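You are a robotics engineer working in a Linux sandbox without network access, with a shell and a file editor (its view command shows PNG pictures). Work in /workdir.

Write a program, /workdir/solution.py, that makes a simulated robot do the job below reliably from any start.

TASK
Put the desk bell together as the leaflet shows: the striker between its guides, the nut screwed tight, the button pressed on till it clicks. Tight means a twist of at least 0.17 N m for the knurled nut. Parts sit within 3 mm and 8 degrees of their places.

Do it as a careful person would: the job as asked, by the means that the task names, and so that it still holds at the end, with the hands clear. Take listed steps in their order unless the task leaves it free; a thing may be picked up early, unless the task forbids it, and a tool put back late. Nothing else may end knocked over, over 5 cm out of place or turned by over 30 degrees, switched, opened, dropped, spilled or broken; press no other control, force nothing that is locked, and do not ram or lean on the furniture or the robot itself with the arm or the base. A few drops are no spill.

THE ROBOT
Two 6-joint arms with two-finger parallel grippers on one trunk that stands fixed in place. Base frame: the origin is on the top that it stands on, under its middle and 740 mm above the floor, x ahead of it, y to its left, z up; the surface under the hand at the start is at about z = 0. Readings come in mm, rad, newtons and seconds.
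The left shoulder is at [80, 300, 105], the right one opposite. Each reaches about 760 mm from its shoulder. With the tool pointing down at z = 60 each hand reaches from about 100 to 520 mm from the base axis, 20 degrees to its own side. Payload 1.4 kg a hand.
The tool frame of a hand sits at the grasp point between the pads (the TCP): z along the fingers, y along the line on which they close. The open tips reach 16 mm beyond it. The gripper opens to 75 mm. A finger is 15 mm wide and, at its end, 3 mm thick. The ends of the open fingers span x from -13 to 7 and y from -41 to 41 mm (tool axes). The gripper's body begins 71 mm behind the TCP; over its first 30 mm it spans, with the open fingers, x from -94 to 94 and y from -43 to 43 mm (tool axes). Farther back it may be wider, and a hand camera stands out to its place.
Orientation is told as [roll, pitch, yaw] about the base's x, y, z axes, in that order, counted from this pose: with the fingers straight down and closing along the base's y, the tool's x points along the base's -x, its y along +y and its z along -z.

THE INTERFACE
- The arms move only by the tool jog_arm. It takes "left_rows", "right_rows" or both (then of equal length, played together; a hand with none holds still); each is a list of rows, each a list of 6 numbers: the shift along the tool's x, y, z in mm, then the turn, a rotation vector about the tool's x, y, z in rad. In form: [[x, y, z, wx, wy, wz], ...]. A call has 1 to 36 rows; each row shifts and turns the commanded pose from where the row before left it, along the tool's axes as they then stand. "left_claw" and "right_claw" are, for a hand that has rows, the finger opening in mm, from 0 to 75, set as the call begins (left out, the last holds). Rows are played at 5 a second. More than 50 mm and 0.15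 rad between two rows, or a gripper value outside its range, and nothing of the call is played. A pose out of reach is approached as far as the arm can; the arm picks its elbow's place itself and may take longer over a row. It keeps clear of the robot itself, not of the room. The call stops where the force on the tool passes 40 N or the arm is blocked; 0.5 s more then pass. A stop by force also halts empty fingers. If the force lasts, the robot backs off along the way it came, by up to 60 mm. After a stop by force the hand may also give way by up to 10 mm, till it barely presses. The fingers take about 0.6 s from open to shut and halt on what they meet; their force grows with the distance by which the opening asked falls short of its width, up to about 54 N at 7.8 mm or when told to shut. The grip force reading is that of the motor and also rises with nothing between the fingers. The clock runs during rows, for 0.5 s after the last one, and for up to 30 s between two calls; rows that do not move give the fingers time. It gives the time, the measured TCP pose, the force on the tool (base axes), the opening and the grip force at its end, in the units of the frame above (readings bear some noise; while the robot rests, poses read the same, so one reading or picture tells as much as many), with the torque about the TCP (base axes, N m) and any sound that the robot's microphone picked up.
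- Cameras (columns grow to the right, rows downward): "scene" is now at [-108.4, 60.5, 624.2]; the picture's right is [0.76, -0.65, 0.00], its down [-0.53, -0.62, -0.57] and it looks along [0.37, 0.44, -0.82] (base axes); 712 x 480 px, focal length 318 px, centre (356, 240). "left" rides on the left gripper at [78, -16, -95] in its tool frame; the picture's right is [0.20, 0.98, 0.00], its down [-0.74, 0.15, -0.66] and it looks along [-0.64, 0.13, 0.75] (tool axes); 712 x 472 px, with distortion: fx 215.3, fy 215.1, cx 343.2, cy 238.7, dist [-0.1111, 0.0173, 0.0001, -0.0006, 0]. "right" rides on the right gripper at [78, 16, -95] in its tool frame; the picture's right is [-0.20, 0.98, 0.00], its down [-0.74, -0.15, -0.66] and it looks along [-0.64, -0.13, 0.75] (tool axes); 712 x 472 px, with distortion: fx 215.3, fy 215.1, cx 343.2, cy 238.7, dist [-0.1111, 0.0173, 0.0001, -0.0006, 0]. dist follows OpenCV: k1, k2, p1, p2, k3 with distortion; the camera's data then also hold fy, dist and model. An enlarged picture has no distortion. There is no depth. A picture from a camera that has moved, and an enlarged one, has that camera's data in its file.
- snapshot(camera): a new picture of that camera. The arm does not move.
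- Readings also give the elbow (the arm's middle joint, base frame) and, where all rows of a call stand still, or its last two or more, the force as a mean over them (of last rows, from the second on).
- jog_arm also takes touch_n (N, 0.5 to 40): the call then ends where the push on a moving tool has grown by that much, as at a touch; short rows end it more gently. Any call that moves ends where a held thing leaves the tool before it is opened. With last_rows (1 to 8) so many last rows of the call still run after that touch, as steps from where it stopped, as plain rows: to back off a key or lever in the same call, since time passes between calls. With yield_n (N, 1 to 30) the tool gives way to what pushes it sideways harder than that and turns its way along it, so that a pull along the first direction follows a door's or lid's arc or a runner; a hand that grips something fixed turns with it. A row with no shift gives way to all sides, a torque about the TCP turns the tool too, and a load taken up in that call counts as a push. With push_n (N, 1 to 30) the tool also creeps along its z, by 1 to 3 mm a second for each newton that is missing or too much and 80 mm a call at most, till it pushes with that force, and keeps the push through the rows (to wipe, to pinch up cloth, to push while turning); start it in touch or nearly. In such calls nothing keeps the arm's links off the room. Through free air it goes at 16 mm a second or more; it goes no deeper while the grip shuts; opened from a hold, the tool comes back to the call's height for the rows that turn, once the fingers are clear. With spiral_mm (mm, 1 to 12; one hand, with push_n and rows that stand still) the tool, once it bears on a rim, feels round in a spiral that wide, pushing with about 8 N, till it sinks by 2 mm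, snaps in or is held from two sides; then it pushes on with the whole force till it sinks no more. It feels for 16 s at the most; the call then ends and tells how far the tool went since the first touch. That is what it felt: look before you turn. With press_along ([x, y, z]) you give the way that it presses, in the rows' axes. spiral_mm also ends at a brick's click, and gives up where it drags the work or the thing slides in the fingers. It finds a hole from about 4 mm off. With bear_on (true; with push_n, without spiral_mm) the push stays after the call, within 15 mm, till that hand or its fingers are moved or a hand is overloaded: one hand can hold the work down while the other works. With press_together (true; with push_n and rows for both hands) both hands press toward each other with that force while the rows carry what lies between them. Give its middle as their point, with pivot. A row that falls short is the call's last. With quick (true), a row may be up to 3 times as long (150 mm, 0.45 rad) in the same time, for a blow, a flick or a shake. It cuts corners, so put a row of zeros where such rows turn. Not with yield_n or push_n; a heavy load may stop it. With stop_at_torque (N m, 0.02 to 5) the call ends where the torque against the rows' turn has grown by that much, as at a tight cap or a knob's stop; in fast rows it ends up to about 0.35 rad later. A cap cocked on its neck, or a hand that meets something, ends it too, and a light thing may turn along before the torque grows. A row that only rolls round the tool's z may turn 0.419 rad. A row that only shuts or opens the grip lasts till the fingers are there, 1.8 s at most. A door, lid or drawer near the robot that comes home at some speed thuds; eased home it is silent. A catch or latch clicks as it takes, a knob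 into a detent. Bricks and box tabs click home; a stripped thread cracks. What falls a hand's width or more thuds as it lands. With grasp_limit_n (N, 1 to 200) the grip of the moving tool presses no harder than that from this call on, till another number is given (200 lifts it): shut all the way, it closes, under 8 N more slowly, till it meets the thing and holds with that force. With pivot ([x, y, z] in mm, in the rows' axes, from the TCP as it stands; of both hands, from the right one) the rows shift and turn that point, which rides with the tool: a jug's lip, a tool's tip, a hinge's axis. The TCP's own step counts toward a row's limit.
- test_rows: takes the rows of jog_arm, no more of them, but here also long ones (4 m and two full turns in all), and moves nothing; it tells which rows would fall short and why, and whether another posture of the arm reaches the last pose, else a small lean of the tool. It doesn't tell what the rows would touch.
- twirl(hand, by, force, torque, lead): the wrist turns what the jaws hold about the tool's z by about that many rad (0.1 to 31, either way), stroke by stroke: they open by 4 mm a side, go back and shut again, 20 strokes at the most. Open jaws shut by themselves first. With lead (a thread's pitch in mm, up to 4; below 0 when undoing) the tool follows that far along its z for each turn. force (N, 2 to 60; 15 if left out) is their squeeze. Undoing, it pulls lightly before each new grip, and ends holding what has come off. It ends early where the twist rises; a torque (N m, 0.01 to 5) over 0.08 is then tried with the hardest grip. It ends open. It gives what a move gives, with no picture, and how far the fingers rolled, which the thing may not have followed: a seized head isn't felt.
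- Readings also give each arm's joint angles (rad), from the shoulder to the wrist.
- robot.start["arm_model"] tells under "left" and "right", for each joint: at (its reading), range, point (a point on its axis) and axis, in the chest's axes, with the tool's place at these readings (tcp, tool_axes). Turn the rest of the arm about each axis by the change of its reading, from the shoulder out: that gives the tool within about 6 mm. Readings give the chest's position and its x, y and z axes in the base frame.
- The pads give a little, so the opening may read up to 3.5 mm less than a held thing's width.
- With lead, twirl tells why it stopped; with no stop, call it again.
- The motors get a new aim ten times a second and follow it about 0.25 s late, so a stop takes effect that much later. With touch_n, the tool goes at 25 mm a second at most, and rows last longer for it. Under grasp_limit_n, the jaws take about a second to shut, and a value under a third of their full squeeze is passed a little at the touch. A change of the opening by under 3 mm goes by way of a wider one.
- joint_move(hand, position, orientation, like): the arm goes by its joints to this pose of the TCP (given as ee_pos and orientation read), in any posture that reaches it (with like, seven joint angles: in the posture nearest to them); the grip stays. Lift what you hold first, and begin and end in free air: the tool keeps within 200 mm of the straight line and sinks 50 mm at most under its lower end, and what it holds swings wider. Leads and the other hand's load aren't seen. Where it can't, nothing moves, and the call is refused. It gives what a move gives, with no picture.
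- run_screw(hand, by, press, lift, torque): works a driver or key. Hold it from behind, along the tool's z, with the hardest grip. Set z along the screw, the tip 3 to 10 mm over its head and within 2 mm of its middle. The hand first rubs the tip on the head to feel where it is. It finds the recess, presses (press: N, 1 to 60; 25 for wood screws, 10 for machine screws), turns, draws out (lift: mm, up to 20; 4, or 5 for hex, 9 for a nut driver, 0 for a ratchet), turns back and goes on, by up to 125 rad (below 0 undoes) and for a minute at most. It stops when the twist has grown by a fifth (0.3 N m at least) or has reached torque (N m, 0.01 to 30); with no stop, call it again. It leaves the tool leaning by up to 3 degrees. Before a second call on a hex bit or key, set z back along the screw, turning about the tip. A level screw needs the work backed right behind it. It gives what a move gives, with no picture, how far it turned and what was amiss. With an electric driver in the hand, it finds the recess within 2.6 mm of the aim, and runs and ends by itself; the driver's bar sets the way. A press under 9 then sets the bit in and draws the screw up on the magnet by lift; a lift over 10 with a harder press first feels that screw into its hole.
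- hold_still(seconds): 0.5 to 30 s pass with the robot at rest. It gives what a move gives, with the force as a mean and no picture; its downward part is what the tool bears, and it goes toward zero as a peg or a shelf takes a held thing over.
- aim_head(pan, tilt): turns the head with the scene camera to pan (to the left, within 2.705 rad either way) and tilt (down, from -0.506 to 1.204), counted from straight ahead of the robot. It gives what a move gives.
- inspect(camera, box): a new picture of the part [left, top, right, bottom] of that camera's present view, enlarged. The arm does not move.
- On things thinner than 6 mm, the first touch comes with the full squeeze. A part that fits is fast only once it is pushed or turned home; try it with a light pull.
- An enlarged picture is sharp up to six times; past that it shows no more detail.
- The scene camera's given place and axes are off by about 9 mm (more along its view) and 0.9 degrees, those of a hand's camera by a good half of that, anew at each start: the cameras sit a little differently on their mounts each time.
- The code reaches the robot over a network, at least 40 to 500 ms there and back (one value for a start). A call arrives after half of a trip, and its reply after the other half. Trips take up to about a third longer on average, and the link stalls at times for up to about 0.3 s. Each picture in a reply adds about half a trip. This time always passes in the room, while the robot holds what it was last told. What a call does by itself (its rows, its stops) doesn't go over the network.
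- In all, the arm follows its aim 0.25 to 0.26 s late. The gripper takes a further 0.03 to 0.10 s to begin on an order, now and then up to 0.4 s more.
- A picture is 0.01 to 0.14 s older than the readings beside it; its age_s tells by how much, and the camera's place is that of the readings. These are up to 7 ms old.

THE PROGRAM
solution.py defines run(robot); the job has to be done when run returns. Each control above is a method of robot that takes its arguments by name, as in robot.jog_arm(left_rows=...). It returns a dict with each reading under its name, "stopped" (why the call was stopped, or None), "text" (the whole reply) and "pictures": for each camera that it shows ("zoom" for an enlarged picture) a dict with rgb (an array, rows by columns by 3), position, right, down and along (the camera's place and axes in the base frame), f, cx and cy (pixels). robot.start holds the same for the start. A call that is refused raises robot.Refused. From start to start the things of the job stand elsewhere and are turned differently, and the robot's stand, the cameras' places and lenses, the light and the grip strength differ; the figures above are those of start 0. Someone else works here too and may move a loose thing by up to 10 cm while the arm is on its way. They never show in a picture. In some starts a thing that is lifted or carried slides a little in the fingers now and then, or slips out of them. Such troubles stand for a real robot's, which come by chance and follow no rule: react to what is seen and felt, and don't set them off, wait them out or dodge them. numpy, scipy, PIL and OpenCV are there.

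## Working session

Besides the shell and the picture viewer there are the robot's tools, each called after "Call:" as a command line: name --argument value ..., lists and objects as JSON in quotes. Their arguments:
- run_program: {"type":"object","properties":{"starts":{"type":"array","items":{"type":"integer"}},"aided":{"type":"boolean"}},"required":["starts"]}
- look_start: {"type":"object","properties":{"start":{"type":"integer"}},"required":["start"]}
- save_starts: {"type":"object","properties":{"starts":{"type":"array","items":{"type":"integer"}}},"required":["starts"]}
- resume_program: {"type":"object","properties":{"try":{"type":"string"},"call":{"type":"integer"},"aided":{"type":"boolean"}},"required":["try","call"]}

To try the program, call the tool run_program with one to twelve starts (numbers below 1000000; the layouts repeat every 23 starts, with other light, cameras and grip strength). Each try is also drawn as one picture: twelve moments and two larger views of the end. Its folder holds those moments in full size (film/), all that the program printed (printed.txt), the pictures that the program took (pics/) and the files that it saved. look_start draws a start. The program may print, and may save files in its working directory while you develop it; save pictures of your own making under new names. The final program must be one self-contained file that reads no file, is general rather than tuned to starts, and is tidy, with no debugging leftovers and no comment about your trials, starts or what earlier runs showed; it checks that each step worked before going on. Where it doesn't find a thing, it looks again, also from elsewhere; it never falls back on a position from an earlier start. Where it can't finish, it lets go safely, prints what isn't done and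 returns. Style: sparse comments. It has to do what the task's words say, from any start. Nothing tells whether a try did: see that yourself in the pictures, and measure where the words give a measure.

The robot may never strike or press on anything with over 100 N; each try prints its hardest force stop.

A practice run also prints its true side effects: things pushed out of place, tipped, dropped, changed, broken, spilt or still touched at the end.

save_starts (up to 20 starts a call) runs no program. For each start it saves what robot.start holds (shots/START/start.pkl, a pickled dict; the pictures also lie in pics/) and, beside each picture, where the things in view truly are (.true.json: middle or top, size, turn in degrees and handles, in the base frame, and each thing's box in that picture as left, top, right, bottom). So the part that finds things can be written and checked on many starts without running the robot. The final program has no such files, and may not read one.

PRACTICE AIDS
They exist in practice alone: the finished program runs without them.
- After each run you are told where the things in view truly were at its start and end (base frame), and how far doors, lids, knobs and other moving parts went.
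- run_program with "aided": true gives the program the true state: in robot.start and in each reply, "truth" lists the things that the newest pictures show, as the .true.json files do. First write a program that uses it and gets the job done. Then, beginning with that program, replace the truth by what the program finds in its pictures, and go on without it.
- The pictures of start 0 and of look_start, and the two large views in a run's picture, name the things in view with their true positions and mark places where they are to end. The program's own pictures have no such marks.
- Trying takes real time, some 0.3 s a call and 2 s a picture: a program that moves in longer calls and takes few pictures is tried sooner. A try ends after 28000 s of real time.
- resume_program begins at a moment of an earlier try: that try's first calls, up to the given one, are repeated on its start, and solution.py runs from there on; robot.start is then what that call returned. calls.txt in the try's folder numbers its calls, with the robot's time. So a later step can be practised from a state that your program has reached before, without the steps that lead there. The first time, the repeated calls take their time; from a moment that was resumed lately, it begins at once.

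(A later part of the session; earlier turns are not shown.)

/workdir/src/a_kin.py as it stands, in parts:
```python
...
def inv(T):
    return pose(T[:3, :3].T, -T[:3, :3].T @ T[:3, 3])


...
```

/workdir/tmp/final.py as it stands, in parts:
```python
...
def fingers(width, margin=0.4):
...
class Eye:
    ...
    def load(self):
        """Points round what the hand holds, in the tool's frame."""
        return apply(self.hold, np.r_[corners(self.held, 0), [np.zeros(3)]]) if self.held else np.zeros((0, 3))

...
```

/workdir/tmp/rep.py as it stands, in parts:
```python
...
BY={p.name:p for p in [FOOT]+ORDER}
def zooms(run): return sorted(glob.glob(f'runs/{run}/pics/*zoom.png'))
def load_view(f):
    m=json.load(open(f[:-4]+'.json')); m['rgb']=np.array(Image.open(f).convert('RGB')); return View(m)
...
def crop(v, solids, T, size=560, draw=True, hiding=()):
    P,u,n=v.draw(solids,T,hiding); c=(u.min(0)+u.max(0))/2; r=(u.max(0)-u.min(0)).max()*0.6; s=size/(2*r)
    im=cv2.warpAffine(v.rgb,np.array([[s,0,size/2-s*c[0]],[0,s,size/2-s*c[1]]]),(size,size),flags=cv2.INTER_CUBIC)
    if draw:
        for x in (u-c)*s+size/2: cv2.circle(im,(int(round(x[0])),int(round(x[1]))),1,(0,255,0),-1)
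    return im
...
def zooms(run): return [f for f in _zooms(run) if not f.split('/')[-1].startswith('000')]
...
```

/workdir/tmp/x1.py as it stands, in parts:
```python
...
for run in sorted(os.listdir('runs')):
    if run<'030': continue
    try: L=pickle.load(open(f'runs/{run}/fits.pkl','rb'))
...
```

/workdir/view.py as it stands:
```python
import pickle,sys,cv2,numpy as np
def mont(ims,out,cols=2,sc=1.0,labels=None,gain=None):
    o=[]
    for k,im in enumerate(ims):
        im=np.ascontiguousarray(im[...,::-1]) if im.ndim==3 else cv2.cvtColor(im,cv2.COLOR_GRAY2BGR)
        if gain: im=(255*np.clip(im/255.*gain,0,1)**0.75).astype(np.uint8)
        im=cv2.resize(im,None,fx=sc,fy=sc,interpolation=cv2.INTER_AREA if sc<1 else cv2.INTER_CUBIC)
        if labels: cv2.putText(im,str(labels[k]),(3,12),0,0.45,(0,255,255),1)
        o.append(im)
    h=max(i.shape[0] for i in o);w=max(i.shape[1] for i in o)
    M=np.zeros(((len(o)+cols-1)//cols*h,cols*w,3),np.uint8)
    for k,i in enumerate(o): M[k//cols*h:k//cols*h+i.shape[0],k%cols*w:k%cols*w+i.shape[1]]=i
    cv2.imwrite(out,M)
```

```bash
cd /workdir && sed -i "s/    if run<'030': continue/    if run<'030' or not os.path.exists(f'runs\/{run}\/log.txt'): continue/" tmp/x1.py && ./py tmp/x1.py | grep -v 070_start433 | head -120
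```

```text
054_start237 152 held button first ('0.808', ' 755.4 ') side 1.4 tool d [ 0.44  1.35 -0.65] rot 1.5 scale 1.005
054_start241 73 held washer  ('0.625', ' 303.3 ') side 1.9 tool d [-0.04  0.22  3.36] rot 0.2 scale 0.980
054_start241 74 held washer  ('0.639', ' 303.3 ') side 2.0 tool d [0.21 0.09 3.12] rot 0.4 scale 0.983
054_start241 181 held button first ('0.813', ' 861.3 ') side 0.9 tool d [-0.75 -0.7   1.11] rot 0.7 scale 0.991
054_start245 30 held striker  ('0.767', ' 116.5 ') side 0.0 tool d [ 0.18 -0.01 -0.28] rot 8.3 scale 1.002
054_start245 31 held striker  ('0.766', ' 116.5 ') side 0.0 tool d [ 0.28 -0.04 -0.42] rot 8.3 scale 1.004
054_start245 33 held striker  ('0.550', ' 119.6 ') side 0.9 tool d [-1.21  0.43  3.28] rot 0.1 scale 0.976
054_start245 34 held striker  ('0.549', ' 119.6 ') side 0.7 tool d [-0.33  0.19  1.73] rot 7.3 scale 0.989
054_start245 35 held striker wide  ('0.666', ' 119.6 ') side 0.1 tool d [ 0.36  0.03 -0.29] rot 10.5 scale 1.003
054_start245 170 held button first ('0.721', ' 705.6 ') side 0.9 tool d [ 0.32 -0.57  0.74] rot 0.3 scale 0.998
054_start249 29 held striker  ('0.714', ' 160.4 ') side 0.1 tool d [-0.06  0.06  0.07] rot 7.1 scale 0.999
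054_start249 159 held button  ('0.874', ' 749.6 ') side 0.9 tool d [-0.43  0.24 -0.92] rot 0.1 scale 1.003
054_start250 151 held button first ('0.720', ' 729.1 ') side 0.9 tool d [-0.85  0.36  2.75] rot 0.3 scale 0.981
054_start267 23 held striker  ('0.577', ' 140.0 ') side 0.0 tool d [ 1.14 -0.26 -1.59] rot 15.2 scale 1.014
054_start267 24 held striker  ('0.598', ' 140.0 ') side 0.0 tool d [ 0.81 -0.2  -1.12] rot 15.4 scale 1.010
054_start267 26 held striker  ('0.729', ' 146.1 ') side 0.0 tool d [ 0.27 -0.04 -0.38] rot 11.0 scale 1.003
054_start267 27 held striker  ('0.715', ' 146.1 ') side 0.0 tool d [ 0.39 -0.08 -0.49] rot 10.6 scale 1.005
055_start251 16 held striker  ('0.705', ' 129.1 ') side 0.5 tool d [0.44 0.05 0.26] rot 4.6 scale 1.000
055_start251 17 held striker  ('0.711', ' 129.1 ') side 0.5 tool d [ 0.73 -0.04 -0.09] rot 4.3 scale 1.004
058_start302 51 held striker  ('0.611', ' 191.7 ') side 0.4 tool d [-0.02 -0.14 -0.7 ] rot 2.1 scale 1.004
058_start302 90 held striker  ('0.791', ' 291.5 ') side 0.1 tool d [-0.34  0.17  0.62] rot 11.7 scale 0.995
061_start400 17 held striker  ('0.811', ' 137.4 ') side 0.1 tool d [ 0.56 -0.15 -0.94] rot 2.8 scale 1.008
061_start400 18 held striker  ('0.837', ' 137.4 ') side 0.1 tool d [ 0.44 -0.12 -0.75] rot 2.6 scale 1.007
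061_start400 28 held striker  ('0.622', ' 156.6 ') side 0.1 tool d [ 0.33 -0.05 -0.27] rot 2.4 scale 1.003
061_start400 29 held striker  ('0.639', ' 156.6 ') side 0.1 tool d [ 0.21 -0.04 -0.11] rot 2.4 scale 1.002
061_start400 30 held striker wide  ('0.664', ' 156.6 ') side 0.2 tool d [ 0.49 -0.27 -0.78] rot 3.3 scale 1.007
061_start400 164 held button first ('0.735', ' 813.8 ') side 0.8 tool d [-0.2   0.83 -0.  ] rot 1.1 scale 0.998
061_start401 180 held button first ('0.543', ' 678.3 ') side 0.7 tool d [-0.44  0.51 -0.16] rot 10.9 scale 0.999
061_start403 158 held button first ('0.680', ' 709.9 ') side 0.9 tool d [-1.11  1.17  1.12] rot 0.2 scale 0.988
061_start405 150 held plunger wide  ('0.591', ' 814.1 ') side 0.7 tool d [ 0.4  -0.1  -1.82] rot 6.3 scale 1.012
061_start405 166 held button first ('0.844', ' 865.8 ') side 1.0 tool d [ 0.63 -0.82  0.1 ] rot 0.2 scale 1.003
061_start407 20 held striker  ('0.693', ' 115.0 ') side 0.6 tool d [0.64 0.22 0.12] rot 6.1 scale 1.002
061_start407 21 held striker  ('0.653', ' 115.0 ') side 0.6 tool d [0.43 0.19 0.46] rot 5.4 scale 0.999
062_start410 29 held button wide  ('0.701', ' 828.6 ') side 1.8 tool d [-2.88  0.94  8.03] rot 12.7 scale 0.939
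062_start410 35 held button  ('0.757', ' 853.3 ') side 2.6 tool d [-1.5   0.98 -2.03] rot 0.7 scale 1.006
064_start401 51 held button first ('0.510', ' 204.0 ') side 3.5 tool d [2.64 2.42 0.46] rot 11.0 scale 1.006
064_start403 61 held plunger  ('0.827', ' 236.5 ') side 1.4 tool d [-2.09  0.71  5.13] rot 0.8 scale 0.962
064_start403 65 held plunger  ('0.886', ' 250.3 ') side 1.2 tool d [ 0.   -0.4  -1.98] rot 0.1 scale 1.012
064_start403 68 held plunger  ('0.878', ' 263.2 ') side 1.3 tool d [ 0.11 -0.39 -2.23] rot 0.1 scale 1.014
064_start403 71 held plunger  ('0.848', ' 265.4 ') side 1.1 tool d [ 0.72 -0.34 -2.8 ] rot 0.8 scale 1.020
064_start403 72 held plunger  ('0.768', ' 265.4 ') side 1.7 tool d [-1.3  -0.03 -1.11] rot 0.8 scale 1.001
064_start403 78 held plunger  ('0.879', ' 276.9 ') side 1.0 tool d [-2.38  0.35  1.4 ] rot 0.1 scale 0.982
064_start403 79 held plunger  ('0.825', ' 276.9 ') side 0.8 tool d [ 0.61 -0.34 -2.11] rot 0.2 scale 1.015
065_start400 16 held plunger wide  ('0.548', ' 116.2 ') side 0.2 tool d [-4.64  1.13  7.02] rot 5.6 scale 0.940
065_start404 116 held button first ('0.756', ' 424.8 ') side 1.0 tool d [ 0.66 -1.15 -1.2 ] rot 0.8 scale 1.010
065_start409 48 held button first ('0.715', ' 267.8 ') side 1.0 tool d [ 0.95  0.84 -1.74] rot 0.8 scale 1.015
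065_start411 16 held plunger wide  ('0.508', '  86.7 ') side 0.2 tool d [-5.17  1.19  7.84] rot 6.9 scale 0.934
066_start412 18 held striker  ('0.779', ' 136.8 ') side 0.4 tool d [-0.08  0.21  0.77] rot 4.6 scale 0.995
066_start412 19 held striker  ('0.744', ' 136.8 ') side 0.4 tool d [0.33 0.09 0.27] rot 3.9 scale 1.000
066_start412 150 held button first ('0.759', ' 708.4 ') side 1.3 tool d [-1.64 -0.84  0.94] rot 0.4 scale 0.989
066_start415 29 held striker  ('0.798', ' 126.9 ') side 0.0 tool d [ 0.15 -0.02 -0.22] rot 5.9 scale 1.002
066_start415 30 held striker  ('0.794', ' 126.9 ') side 0.0 tool d [ 0.16 -0.02 -0.19] rot 3.7 scale 1.002
066_start418 18 held striker  ('0.773', ' 109.7 ') side 0.4 tool d [ 0.46  0.05 -0.06] rot 3.7 scale 1.002
066_start418 19 held striker  ('0.762', ' 109.7 ') side 0.4 tool d [ 0.48  0.01 -0.05] rot 3.6 scale 1.002
066_start419 152 held button first ('0.826', ' 638.4 ') side 1.1 tool d [-0.37 -1.05 -0.28] rot 0.7 scale 1.001
066_start421 179 held striker  ('0.813', ' 496.1 ') side 0.8 tool d [-0.55  0.98  0.83] rot 4.2 scale 0.993
066_start421 360 held button first ('0.766', '1320.2 ') side 0.8 tool d [-1.62 -0.49  1.86] rot 0.9 scale 0.984
066_start422 150 held button first ('0.611', ' 703.6 ') side 1.1 tool d [-0.68 -0.82 -0.26] rot 0.6 scale 0.999
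066_start422 156 held button  ('0.635', ' 727.5 ') side 1.4 tool d [ 0.74 -1.63 -1.21] rot 15.5 scale 1.013
069_start424 10 held button first ('0.587', ' 678.9 ') side 0.8 tool d [ 0.63  0.54 -1.65] rot 10.6 scale 1.012
070_start426 157 held button first ('0.499', ' 699.6 ') side 1.0 tool d [ 0.69  0.7  -2.01] rot 0.3 scale 1.015
070_start428 146 held plunger wide  ('0.632', ' 729.5 ') side 3.2 tool d [-1.07  0.41  6.78] rot 8.2 scale 0.961
070_start431 34 held striker  ('0.749', ' 144.1 ') side 0.0 tool d [-0.05  0.05  0.04] rot 9.6 scale 0.999
070_start431 47 held spacer  ('0.794', ' 170.2 ') side 2.2 tool d [ 0.25 -0.03  3.26] rot 0.2 scale 0.981
070_start431 64 held washer  ('0.626', ' 215.4 ') side 0.3 tool d [-0.21  0.31  0.53] rot 3.6 scale 0.995
070_start431 65 held washer  ('0.635', ' 215.4 ') side 0.3 tool d [0.15 0.23 0.12] rot 4.5 scale 1.000
070_start431 168 held button first ('0.653', ' 676.6 ') side 0.8 tool d [-0.96 -0.62  0.66] rot 0.2 scale 0.992
070_start432 198 held button first ('0.809', ' 816.8 ') side 0.8 tool d [ 0.23  0.7  -0.82] rot 0.5 scale 1.005
070_start445 17 held striker  ('0.824', '  98.9 ') side 0.1 tool d [ 0.2  -0.   -0.14] rot 2.8 scale 1.002
070_start445 18 held striker  ('0.779', '  98.9 ') side 0.1 tool d [ 0.21 -0.02 -0.12] rot 2.9 scale 1.002
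070_start447 18 held striker  ('0.809', ' 103.8 ') side 0.1 tool d [ 0.29 -0.05 -0.25] rot 2.3 scale 1.003
070_start447 19 held striker  ('0.766', ' 103.8 ') side 0.1 tool d [0.11 0.   0.04] rot 2.5 scale 1.000
070_start447 61 held washer  ('0.610', ' 223.8 ') side 1.3 tool d [-0.46  0.    2.56] rot 0.5 scale 0.984
070_start447 62 held washer  ('0.602', ' 223.8 ') side 1.3 tool d [-0.42 -0.    2.54] rot 0.3 scale 0.984
070_start447 161 held button  ('0.547', ' 696.2 ') side 0.9 tool d [-0.26 -0.86 -0.01] rot 11.1 scale 1.000
070_start470 158 held button first ('0.637', ' 730.3 ') side 1.7 tool d [ 0.91  1.43 -1.54] rot 0.9 scale 1.011
```

```bash
cd /workdir && cat > tmp/x2.py <<'E'
from rep import *
from view import mont
run=sys.argv[1]; L=pickle.load(open(f'runs/{run}/fits.pkl','rb')); Z=zooms(run)
ims=[];names=[]
for i in map(int,sys.argv[2:]):
    e=L[i-1]; v=load_view(Z[e['n']]); v.rgb=(255*(v.rgb/255.)**0.5).astype(np.uint8)
    p=BY[e['held'] or e['tag']]
    h=[(fingers(e['width']),inv(e['mount']))]
    ims.append(crop(v,p.solids,e['T'],hiding=h)); names.append(str(i))
    ims.append(crop(v,p.solids,e['T'],draw=False)); names.append(str(i))
mont(ims,'tmp/ov.png',4,0.8,names)
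E
./py tmp/x2.py 070_start433 161 162 163 164
```

```text
(no output)
```

View /workdir/tmp/ov.png

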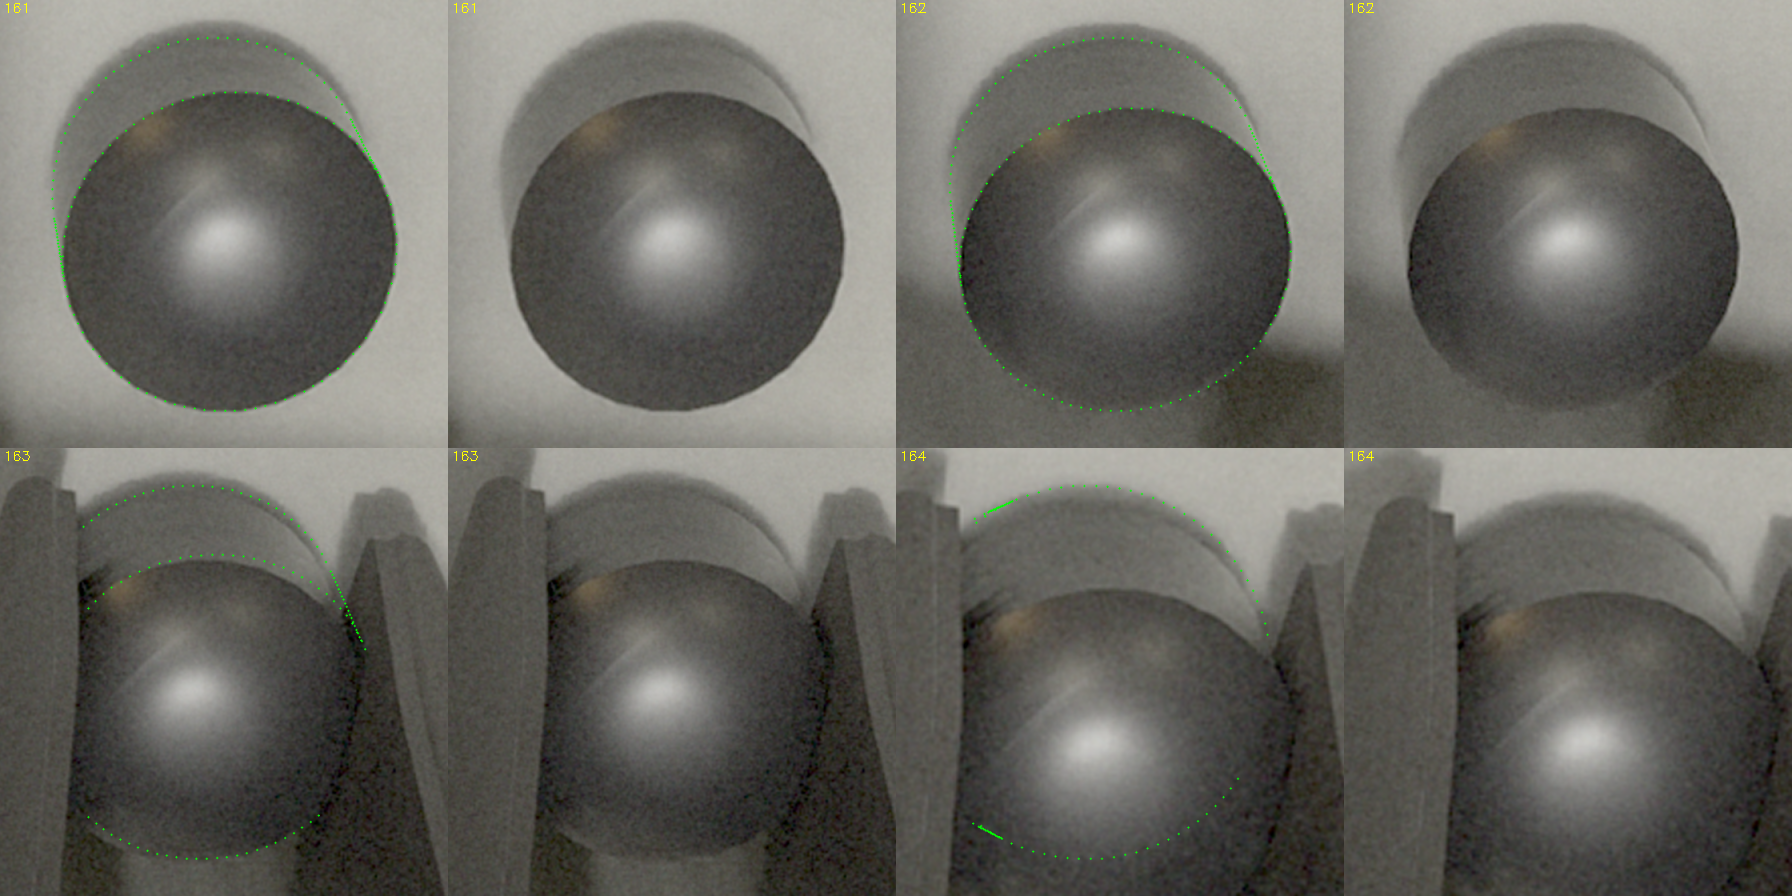

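```bash
cd /workdir && cat > tmp/x2.py <<'E'
from rep import *
from view import mont
ims=[];names=[]
for a in sys.argv[1:]:
    run,ids=a.split(':')
    L=pickle.load(open(f'runs/{run}/fits.pkl','rb')); Z=zooms(run)
    for i in map(int,ids.split(',')):
        e=[x for x in L if x['id']==i][0]; n0=min(x['n'] for x in L if x['n'] is not None)
        v=load_view(Z[e['n']]); v.rgb=(255*(v.rgb/255.)**0.6).astype(np.uint8)
        p=BY[e['held'] or e['tag']]
        h=[(fingers(e['width']),inv(e['mount']))]
        ims.append(crop(v,p.solids,e['T'],hiding=h)); names.append(run+' '+str(i))
mont(ims,'tmp/ov.png',4,0.8,names)
E
./py tmp/x2.py 070_start428:144,145,146,147 065_start400:15,16 065_start411:15,16 061_start405:149,150; grep -h "on bell plunger" runs/05*/log.txt runs/06*/log.txt runs/070*/log.txt | cut -c1-100 | awk '{print}' | head -70; sed -n '/beforebutton/,$p' runs/070_start428/log.txt | grep -v "\] foot\|\] held" | tail -22
```

```text
 728.6 [150] on bell plunger 0.839 [-0.11 -0.21 19.58] [ 0.31 -0.56 19.86] [-0.24 -0.07 -0.  ]
 603.2 [154] on bell plunger 0.774 [ 0.02  0.09 19.94] [ 0.76 -0.13 20.25] [-0.16 -0.38  0.  ]
 732.9 [147] on bell plunger 0.773 [-0.1   0.26 20.11] [-0.59  0.33 20.37] [0.25 0.35 0.  ]
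 840.8 [176] on bell plunger 0.752 [ 0.05  0.02 19.86] [ 0.27 -0.39 20.09] [ 0.16 -0.06  0.  ]
 759.4 [169] on bell plunger 0.782 [ 0.01 -0.03 19.92] [-0.98  0.16 18.46] [ 0.64 -0.29  0.  ]
 702.6 [162] on bell plunger 0.831 [-0.03 -0.   19.51] [-0.12  1.08 20.09] [ 0.46 -0.02  0.  ]
 672.2 [162] on bell plunger 0.761 [-0.08 -0.08 20.19] [-0.36  0.07 19.49] [-0.42 -0.17 -0.  ]
 722.3 [153] on bell plunger 0.711 [-0.19  0.1  19.93] [ 0.29  0.52 20.14] [-0.18 -0.29 -0.  ]
 707.3 [146] on bell plunger 0.802 [-0.13 -0.02 19.19] [-0.42 -0.21 18.83] [0.14 0.5  0.  ]
 613.0 [152] on bell plunger 0.833 [-0.21 -0.22 19.63] [ 0.07 -0.43 19.95] [-0.09 -0.2  -0.  ]
 655.1 [155] on bell plunger 0.724 [ 0.    0.06 19.37] [-0.85  0.23 20.36] [0.24 0.16 0.  ]
 791.7 [159] on bell plunger 0.863 [-0.25 -0.05 19.47] [-0.23 -0.52 19.79] [-0.32  0.03 -0.  ]
 641.7 [171] on bell plunger 0.714 [-0.04 -0.21 19.86] [ 1.39 -0.53 21.33] [-0.1 -0.4  0. ]
 690.8 [153] on bell plunger 0.825 [-0.01  0.02 19.36] [ 0.17  0.25 19.37] [ 0.33 -0.25 -0.  ]
 734.3 [154] on bell plunger 0.818 [-0.35 -0.05 19.85] [-0.43  0.21 19.91] [0.29 0.11 0.  ]
 834.7 [161] on bell plunger 0.722 [-0.   -0.35 19.41] [-0.69 -0.38 20.17] [-0.05  0.12 -0.  ]
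 632.8 [151] on bell plunger 0.789 [ 0.17  0.15 19.87] [-0.07 -0.26 19.53] [-0.3   0.65 -0.  ]
 906.2 [236] on bell plunger 0.743 [ 0.16  0.1  19.67] [-0.75  1.36 20.45] [0.42 0.46 0.  ]
 774.4 [162] on bell plunger 0.710 [ 0.32  0.21 19.75] [-0.1   0.83 20.18] [ 0.23  0.17 -0.  ]
 694.9 [163] on bell plunger 0.752 [ 0.11  0.1  20.03] [-0.03  0.39 19.39] [-0.12 -0.28  0.  ]
 620.6 [151] on bell plunger 0.790 [-0.27 -0.04 19.71] [-0.38 -0.26 19.33] [0.13 0.23 0.  ]
 801.4 [22] on bell plunger 0.828 [-0.02  0.05 19.82] [-0.86 -0.19 20.14] [-0.02  0.31  0.  ]
 862.4 [34] on bell plunger 0.833 [-0.    0.   20.18] [ 0.45  0.24 21.05] [ 0.01 -0.25  0.  ]
 177.9 [43] on bell plunger 0.692 [ 0.01 -0.17 19.8 ] [-0.33 -0.25 22.3 ] [ 0.   -1.01 -0.  ]
 114.8 [19] on bell plunger 0.191 [-0.4   1.77 25.04] [-1.33  2.07 25.49] [ 0.35  1.79 -0.  ]
 122.1 [22] on bell plunger 0.177 [-1.16 -0.2  24.26] [-0.62 -0.49 23.8 ] [-0.1  -0.75  0.  ]
 126.7 [25] on bell plunger 0.263 [ 0.14  0.3  17.02] [ 1.56 -1.93 12.49] [-2.1   0.59  0.  ]
 131.0 [28] on bell plunger 0.213 [-0.01  0.03 18.21] [-0.71  0.36 21.39] [ 1.29 -1.03 -0.  ]
 134.9 [31] on bell plunger 0.200 [-0.18 -1.17 24.05] [-5.47  0.01 30.05] [ 0.52 -0.31  0.  ]
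 140.7 [34] on bell plunger 0.271 [-0.33 -0.11 13.69] [ 0.8   0.64 13.58] [ 1.18 -1.66  0.  ]
 145.8 [37] on bell plunger 0.226 [-0.99  1.25 23.2 ] [ 1.2   4.46 27.09] [1.54 0.8  0.  ]
 149.9 [40] on bell plunger 0.212 [-0.18  0.99 22.64] [ 1.77  1.19 28.18] [-0.44  1.11  0.  ]
 284.3 [85] on bell plunger 0.668 [-1.03  1.09 14.84] [ 4.15  5.51 14.97] [ 0.32 -1.05 -0.  ]
 291.9 [88] on bell plunger 0.279 [-1.28 -0.23 22.44] [-2.71  2.74 30.75] [-1.7   1.06 -0.  ]
 296.5 [91] on bell plunger 0.372 [ 0.18  0.38 16.18] [-3.41  0.61 21.02] [-1.01  2.53 -0.  ]
 300.9 [94] on bell plunger 0.353 [-0.22  0.58 15.64] [-0.72  0.11 16.93] [-0.38 -0.11  0.  ]
 304.8 [97] on bell plunger 0.248 [-0.03 -0.21 15.1 ] [ 5.49 -2.24  8.45] [-1.83  0.23  0.  ]
 310.4 [100] on bell plunger 0.213 [-0.22 -0.07 14.63] [-0.49  0.57 18.05] [-0.64 -0.13 -0.  ]
 315.6 [103] on bell plunger 0.211 [-0.37  0.46 16.6 ] [-13.81 -11.09  -4.57] [-0.43 -0.54 -0.  ]
 319.6 [106] on bell plunger 0.240 [ 0.24 -1.21 22.76] [ 1.16 -0.93 26.5 ] [-0.13  1.33  0.  ]
 156.3 [20] on bell plunger 0.233 [ 0.01 -0.02 16.75] [-1.89 -1.43 21.96] [-0.77 -0.5  -0.  ]
 164.7 [23] on bell plunger 0.213 [-0.75 -0.39 24.  ] [ 1.64 -3.58 32.99] [ 1.08 -0.54  0.  ]
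 170.0 [26] on bell plunger 0.208 [-0.03 -0.17 15.9 ] [-0.88 -0.04 14.69] [0.08 0.49 0.  ]
 175.0 [29] on bell plunger 0.243 [ 0.11 -0.15 16.16] [ 0.26 -0.84 17.1 ] [-1.41  0.28 -0.  ]
 179.5 [32] on bell plunger 0.320 [-0.11  0.8  23.62] [ 6.67  0.52 30.88] [-1.72 -0.24 -0.  ]
 185.9 [35] on bell plunger 0.223 [-0.34 -0.25 16.18] [-1.13  1.42 10.25] [ 0.28 -0.42  0.  ]
 191.6 [38] on bell plunger 0.235 [-0.    0.   15.42] [ 0.89  1.98 12.99] [0.43 0.31 0.  ]
 196.2 [41] on bell plunger 0.328 [-0.26  0.49 17.62] [ 2.09 -1.32 14.64] [-3.68 -1.63  0.  ]
 101.0 [20] on bell plunger 0.217 [-0.38 -0.33 24.22] [-1.75  0.64 22.96] [0.41 1.12 0.  ]
 108.0 [23] on bell plunger 0.338 [ 0.35 -0.35 17.06] [-3.73 -5.67 32.46] [ 0.29 -2.14 -0.  ]
 112.4 [26] on bell plunger 0.285 [ 0.86  0.11 21.04] [ 0.88 -4.15 25.48] [-3.22  0.38  0.  ]
 116.7 [29] on bell plunger 0.288 [-1.01 -1.45 22.66] [-2.58 -1.22 22.78] [0.39 2.4  0.  ]
 120.3 [32] on bell plunger 0.307 [ 1.22  0.6  25.05] [ 2.53 -3.39 30.65] [1.52 1.69 0.  ]
 125.7 [35] on bell plunger 0.371 [ 0.37 -0.3  19.79] [-0.47 -2.13 23.42] [-1.23  0.05  0.  ]
 130.5 [38] on bell plunger 0.293 [-0.31 -1.16 15.57] [ 0.93 -1.52 13.77] [ 0.08  0.49 -0.  ]
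 134.3 [41] on bell plunger 0.715 [-0.73 -0.71 27.77] [ 3.73 -5.11 15.76] [ 0.24 -0.07  0.  ]
 209.0 [46] on bell plunger 0.683 [ 0.21  0.05 20.82] [ 0.23  0.43 21.67] [ 0.08 -0.15  0.  ]
 235.1 [48] on bell plunger 0.748 [ 0.26  0.19 19.9 ] [-0.27  0.63 20.92] [ 0.16  0.43 -0.  ]
 337.8 [86] on bell plunger 0.843 [-0.36 -0.01 21.3 ] [ 0.06  0.15 21.93] [-0.07 -0.64 -0.  ]
 242.9 [43] on bell plunger 0.728 [-0.19 -0.11 19.56] [-0.21  0.6  21.51] [ 0.13 -0.52  0.  ]
 181.4 [44] on bell plunger 0.678 [-0.11  0.17 19.35] [-0.39 -0.42 21.94] [-0.09 -0.81 -0.  ]
 686.1 [145] on bell plunger 0.841 [-0.05 -0.02 19.69] [-0.32  0.58 20.01] [0.17 0.16 0.  ]
 820.0 [165] on bell plunger 0.891 [ 0.26 -0.11 19.7 ] [ 0.09 -0.43 19.94] [-0.03  0.05  0.  ]
 624.6 [159] on bell plunger 0.856 [ 0.01  0.13 19.79] [ 0.28  0.15 19.84] [ 0.04 -0.27 -0.  ]
 695.4 [159] on bell plunger 0.838 [-0.26 -0.07 19.93] [-0.46  0.51 20.16] [0.33 0.16 0.  ]
 613.5 [144] on bell plunger 0.808 [ 0.05  0.1  19.83] [ 0.9  -0.23 20.19] [-0.08 -0.46 -0.  ]
 634.4 [145] on bell plunger 0.831 [-0.37 -0.23 19.77] [-0.93  0.53 20.18] [ 0.26  0.29 -0.  ]
 615.2 [146] on bell plunger 0.767 [-0.02 -0.03 19.76] [-0.7   0.5  20.16] [0.21 0.01 0.  ]
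 621.6 [145] on bell plunger 0.745 [ 0.08  0.38 19.72] [ 1.75  0.09 20.53] [ 0.03 -0.33 -0.  ]
1298.0 [355] on bell plunger 0.785 [-0.06  0.33 20.  ] [ 0.13  0.38 20.17] [ 0.03 -0.01  0.  ]
checkpoint beforebutton after call 537
 769.0 [159] button 0.762 True [ 91.56 -37.14  -0.03] 0.000 moved [ 1.71 -8.28 -0.03] sur 2.198 scale 0.989
 769.0 grip button -0.420 16 False [1.17 0.52 1.74 1.05 1.19 1.14]
 777.2 [160] button 0.786 True [ 91.14 -36.93  -0.04] -180.000 moved [-0.41  0.21 -0.01] sur 0.987 scale 0.996
 779.6 [161] button 0.852 True [ 90.85 -36.79  -0.05] -180.000 moved [-0.29  0.14 -0.  ] sur 3.871 scale 1.000
 781.9 [162] button 0.803 True [ 90.61 -36.83  -0.06] -180.000 moved [-0.24 -0.04 -0.01] sur 2.904 scale 1.001
 781.9 miss [ 0.74  1.71 -0.59] 1.712
 795.3 [163] button 0.812 True [ 90.74 -36.72  -0.05] -180.000 moved [0.12 0.11 0.  ] sur 3.359 scale 1.000
 795.3 miss [ 0.6  -0.23 -0.79] -0.224
 795.3 before [-0.57  0.27 -0.79]
 798.0 shut 14.800 34.700
 818.7 aside [ 0.05 -0.78] gap 5.539 lean [0.14 0.01]
 835.0 centred [ 0.36 -0.38]
 835.0 aside [-0.05 -0.45] gap 6.200 lean [-0.19 -0.02]
 837.0 entered [-1.11 -1.37 -5.23] [0.5, 0.3, 1.5]
 838.9 press 6 [0.0, -0.8, 3.3] [-3.39  1.47 72.81] False
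 839.9 press 11 [0.6, -0.1, 7.0] [-1.11  2.02 71.57] False
 841.0 press 16 [0.1, 1.4, 14.0] [-1.11  2.3  70.61] False
 843.1 SOUND/STOP joint_move snap None
 846.5 [175] on bell button 0.869 [ 0.16  0.49 66.79] [-0.14  0.53 68.08] [-0.43  0.02  0.  ]
DONE
```

View /workdir/tmp/ov.png

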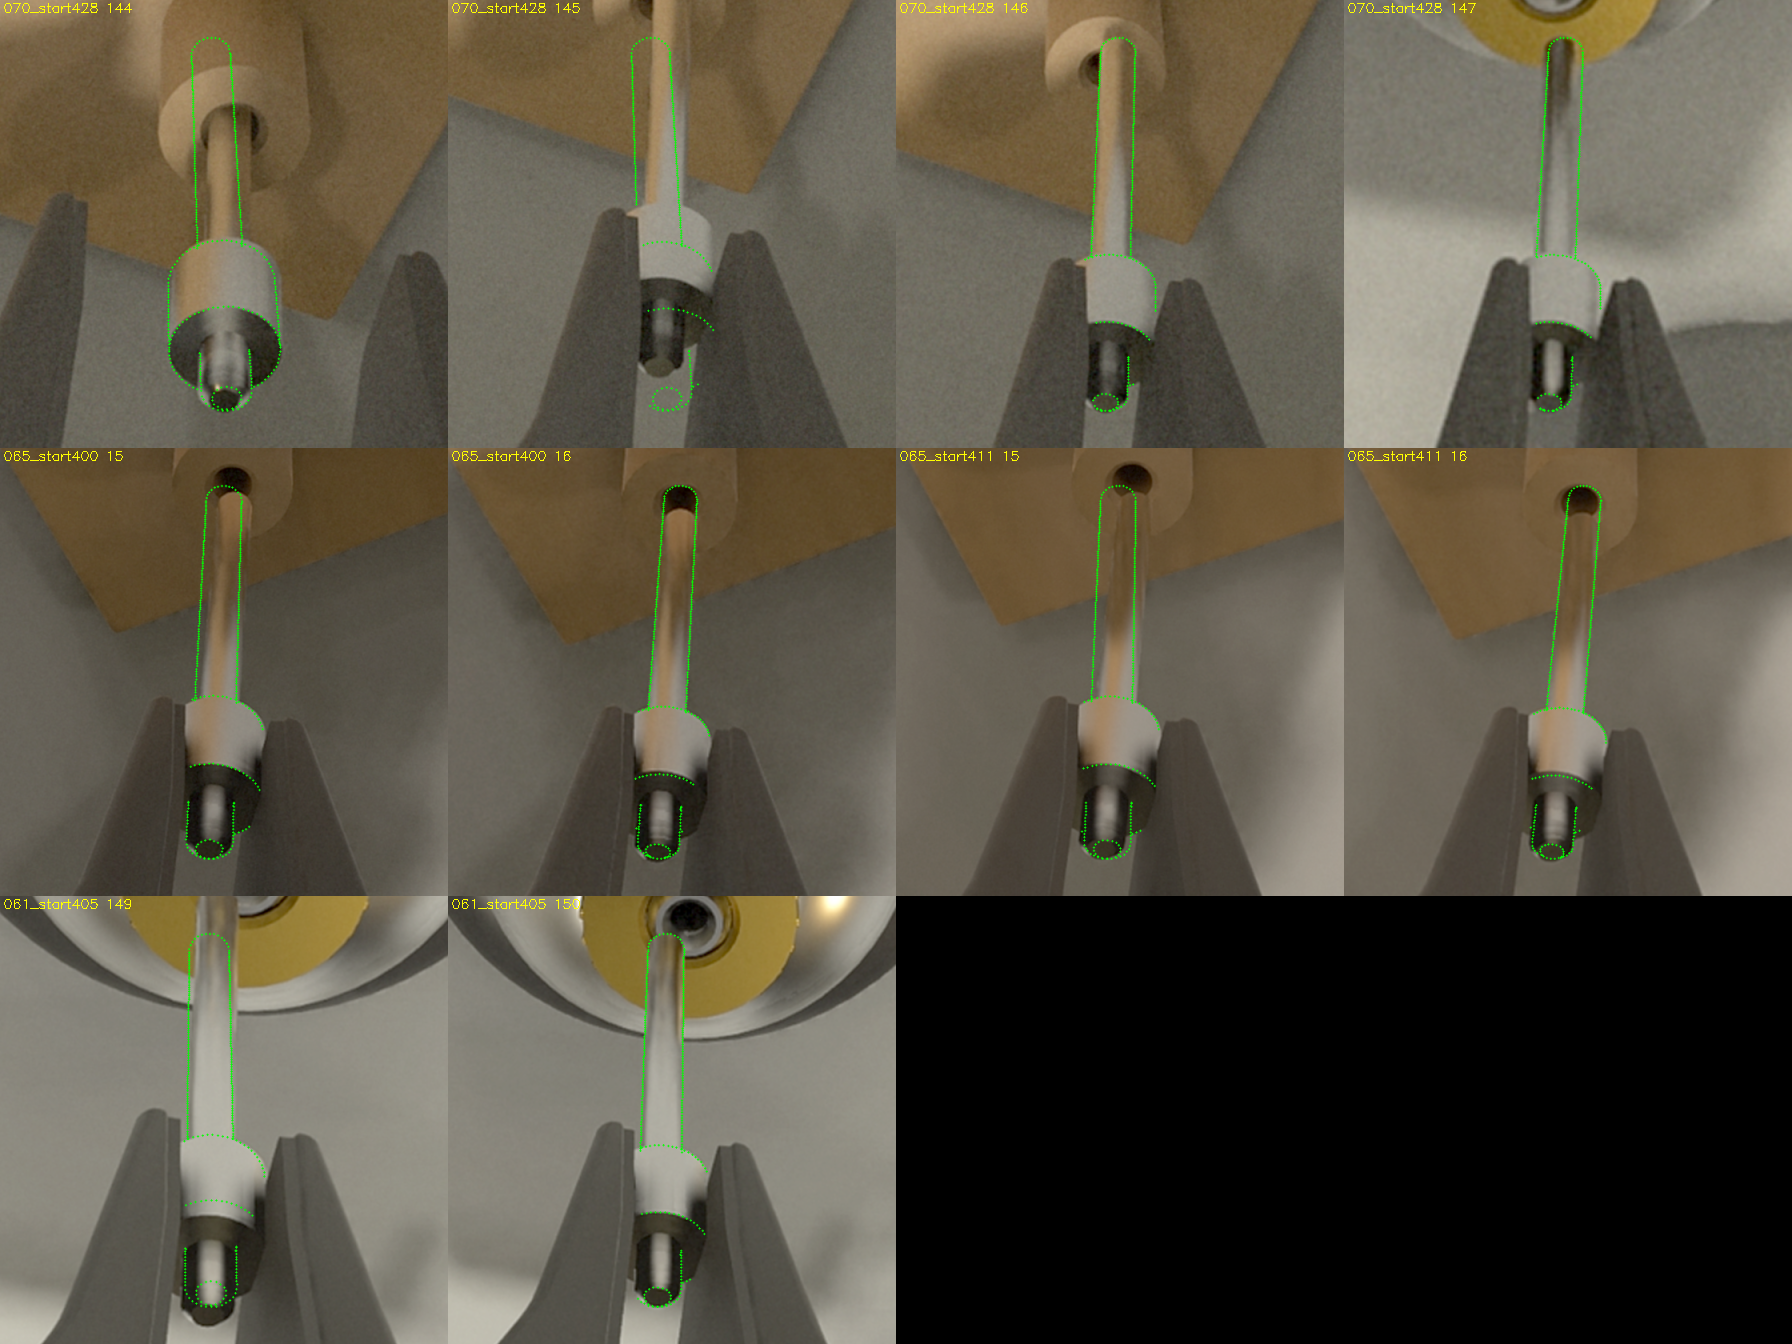

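```bash
cd /workdir && for r in 054 055 061 066 070; do cat runs/${r}_*/log.txt; done | grep AGAIN | cut -c8- | sort | uniq -c | sort -rn; for d in runs/054_* runs/055_* runs/061_* runs/066_* runs/070_* runs/065_*; do echo -n "$d: "; sed -n '/beforeplunger/,/beforebutton/p' $d/log.txt | grep -E "entered|seated|AGAIN|DROP" | cut -c8- | sed -E 's/\[[-0-9., ]*,[-0-9., ]*\]//' | tr '\n' ';' | cut -c1-260; echo; done
```

```text
     22 AGAIN the foot is not where it was
     18 AGAIN the arm was stopped on its way
     17 AGAIN the button did not go down
     13 AGAIN the button is out of reach
      9 AGAIN the spacer is not to be made out
      9 AGAIN the plunger is not where it was
      7 AGAIN the striker is not where it was
      5 AGAIN the plunger is not to be made out
      5 AGAIN the nut is not to be made out
      4 AGAIN the striker has to be gripped anew
      4 AGAIN the nut is not where it was
      4 AGAIN the gong is not where it was
      3 AGAIN the spacer is not where it was
      3 AGAIN the nut does not sit right
      2 AGAIN the striker is not held as it was
      2 AGAIN the nut had to be stood up
      2 AGAIN the hand can not get over the foot
      2 AGAIN the fingers missed the plunger
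      2 AGAIN the button does not sit right
      2 AGAIN the arm was stopped
      1 AGAIN the striker is not to be made out
      1 AGAIN the striker had to be stood up
      1 AGAIN the nut is not held as it was
      1 AGAIN the gong is not held as it was
      1 AGAIN the foot has moved
runs/054_start233: entered [ -0.59  -0.2  -10.45] ;seated [ 0.48 -0.45 19.86] 20.000 ;

runs/054_start236: entered [ 0.11  0.39 -7.94] ;seated [ 0.07  0.03 19.65] 20.000 ;

runs/054_start237: entered [ 0.08 -0.69 -7.65] ;seated [-0.03  0.39 20.22] 20.000 ;

runs/054_start241: entered [ 0.44 -0.09 -6.88] ;seated [ 0.02  0.21 19.55] 20.000 ;

runs/054_start242: entered [-0.44  0.11 -8.72] ;seated [-0.75 -0.01 20.09] 20.000 ;

runs/054_start243: entered [-0.75 -1.15 -9.91] ;seated [ 0.06 -0.68 22.98] 20.000 ;

runs/054_start245: entered [-0.16 -0.87 -8.67] ;seated [-0.36 -0.28 19.7 ] 20.000 ;

runs/054_start249: entered [-0.6   0.25 -7.6 ] ;seated [ 0.13  0.42 19.88] 20.000 ;

runs/054_start250: entered [-0.56  0.27 -8.77] ;seated [-0.37  0.09 18.89] 20.000 ;

runs/054_start251: 
runs/054_start261: entered [ 0.57  0.12 -8.43] ;seated [ 0.48 -0.06 20.8 ] 20.000 ;

runs/054_start267: entered [-0.03 -0.62 -8.75] ;seated [-0.09 -0.31 18.98] 20.000 ;

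runs/055_start251: 
runs/061_start400: entered [ 0.6  -0.56 -7.82] ;seated [-0.   -0.72 19.81] 20.000 ;

runs/061_start401: entered [-0.11 -0.24 -7.81] ;seated [-0.02 -0.3  19.61] 20.000 ;

runs/061_start402: 
runs/061_start403: entered [ 0.37  0.41 -7.66] ;seated [ 0.35  0.39 19.65] 20.000 ;

runs/061_start404: entered [-0.57 -0.39 -8.93] ;seated [-0.33  0.2  19.5 ] 20.000 ;

runs/061_start405: entered [-0.22 -0.29 -8.72] ;seated [-0.42  0.   19.85] 20.000 ;

runs/061_start406: entered [-0.62 -0.47 -9.79] ;seated [ 0.39 -0.11 18.97] 20.000 ;

runs/061_start407: entered [ 0.41  0.24 -9.84] ;seated [ 0.51  0.5  21.48] 20.000 ;

runs/061_start408: entered [ 0.33  0.18 -0.76] ;entered [-0.76 -0.14 -9.01] ;seated [ 0.32  0.79 19.87] 20.000 ;

runs/061_start409: entered [-0.27 -0.69 -9.12] ;seated [ 0.14  0.48 19.76] 20.000 ;

runs/061_start410: AGAIN the arm was stopped on its way;AGAIN the plunger is not to be made out;AGAIN the plunger is not where it was;AGAIN the plunger is not where it was;AGAIN the plunger is not where it was;AGAIN the plunger is not where it was;AGAIN the plunger is not to be 

runs/061_start411: entered [-0.2   0.1  -8.62] ;seated [-0.36 -0.23 19.1 ] 20.000 ;

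runs/066_start412: entered [ 0.36  0.43 -7.85] ;seated [-0.06  0.7  20.4 ] 20.000 ;

runs/066_start413: entered [-0.76 -0.46 -6.47] ;seated [-0.49 -0.65 20.13] 20.000 ;

runs/066_start414: 
runs/066_start415: AGAIN the plunger is not where it was;entered [ -1.12  -0.35 -10.01] ;seated [-1.39  0.36 26.17] 20.000 ;

runs/066_start416: entered [ 0.38 -0.05 -7.76] ;seated [-0.36  0.23 19.76] 20.000 ;

runs/066_start417: entered [-0.43 -0.21 -9.22] ;seated [ 0.15  0.32 20.3 ] 20.000 ;

runs/066_start418: entered [ 0.09  0.69 -7.94] ;seated [-0.48  0.31 19.85] 20.000 ;

runs/066_start419: entered [-0.2  -0.44 -8.11] ;seated [ 0.04  0.02 20.25] 20.000 ;

runs/066_start420: entered [ 0.18  0.67 -7.45] ;seated [ 0.64  0.28 19.83] 20.000 ;

runs/066_start421: entered [-0.25 -0.62 -9.37] ;seated [-0.59  0.33 19.61] 20.000 ;

runs/066_start422: entered [ 0.89  0.07 -8.22] ;seated [ 1.1   0.35 19.85] 20.000 ;

runs/066_start424: entered [ 0.47 -0.37 -7.38] ;seated [ 0.49 -0.2  19.56] 20.000 ;

runs/070_start425: entered [ 0.69 -0.03 -7.94] ;seated [-0.03 -0.1  19.95] 20.000 ;

runs/070_start426: entered [-0.15  0.53 -8.1 ] ;seated [-0.04 -0.19 19.  ] 20.000 ;

runs/070_start427: entered [-0.81 -0.59 -9.21] ;seated [ 0.46 -0.04 21.26] 20.000 ;

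runs/070_start428: entered [-0.14 -1.59 -9.9 ] ;seated [ 0.62 -0.01 19.81] 20.000 ;

runs/070_start429: AGAIN the plunger is not where it was;entered [-0.48 -0.5  -7.27] ;seated [ 0.4  -0.28 22.97] 20.000 ;

runs/070_start430: AGAIN the fingers missed the plunger;entered [-1.13  1.16 -6.58] ;seated [-0.44 -0.02 20.03] 20.000 ;

runs/070_start431: entered [-0.36 -0.53 -8.76] ;seated [ 0.28 -0.47 19.14] 20.000 ;

runs/070_start432: entered [-0.53 -0.46 -8.86] ;seated [-0.04  0.23 18.72] 20.000 ;

runs/070_start433: entered [-0.18  0.16 -6.07] ;seated [ 0.37  0.33 19.94] 20.000 ;

runs/070_start445: entered [ 0.51  0.11 -8.36] ;seated [ 0.66 -0.06 19.89] 20.000 ;

runs/070_start447: entered [-0.   -0.94 -7.41] ;seated [-0.49 -0.22 20.05] 20.000 ;

runs/070_start470: entered [ 0.52 -0.52 -8.02] ;seated [-0.12  0.17 19.57] 20.000 ;

runs/065_start400: unger air [251.05 302.98  80.61];AGAIN dropped;AGAIN the plunger is not to be made out;AGAIN the plunger is out of reach;AGAIN the plunger is not to be made out;AGAIN the plunger is not to be made out;AGAIN the plunger is not where it was;AGAIN the plunger is 

runs/065_start403: unger air [328.22 260.66  80.03];AGAIN dropped;AGAIN the fingers missed the plunger;entered [ 0.35  0.62 -7.67] ;seated [ 0.04  0.94 25.13] 20.000 ;

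runs/065_start404: unger board [442.5 573.2  81.9];AGAIN dropped;AGAIN the plunger has to be gripped anew;entered [ 1.7  -5.55  0.28] ;entered [ 1.55 -5.23 -2.04] ;entered [ -0.05  -1.67 -10.25] ;seated [-0.1  -0.17 32.91] 20.000 ;AGAIN the plunger did not go down;entered [-0.23

runs/065_start405: 
runs/065_start406: unger air [330.94 307.95  81.04];AGAIN dropped;AGAIN the plunger is not to be made out;AGAIN the plunger is not to be made out;AGAIN the plunger is not to be made out;AGAIN the plunger is not to be made out;

runs/065_start407: unger board [530.97 409.64  87.07];AGAIN dropped;AGAIN the plunger has moved;AGAIN the plunger is out of reach;AGAIN the plunger has moved;AGAIN the plunger is out of reach;AGAIN the plunger is out of reach;

runs/065_start409: unger board [404.79 347.62  79.39];AGAIN dropped;entered [-0.61 -0.86 -8.37] ;seated [-0.46  1.08 25.55] 20.000 ;

runs/065_start411: unger flat [296.17 383.28  79.68];AGAIN dropped;AGAIN the plunger has to be gripped anew;entered [-0.78  0.11 -8.55] ;seated [-0.28 -0.67 24.2 ] 20.000 ;
```

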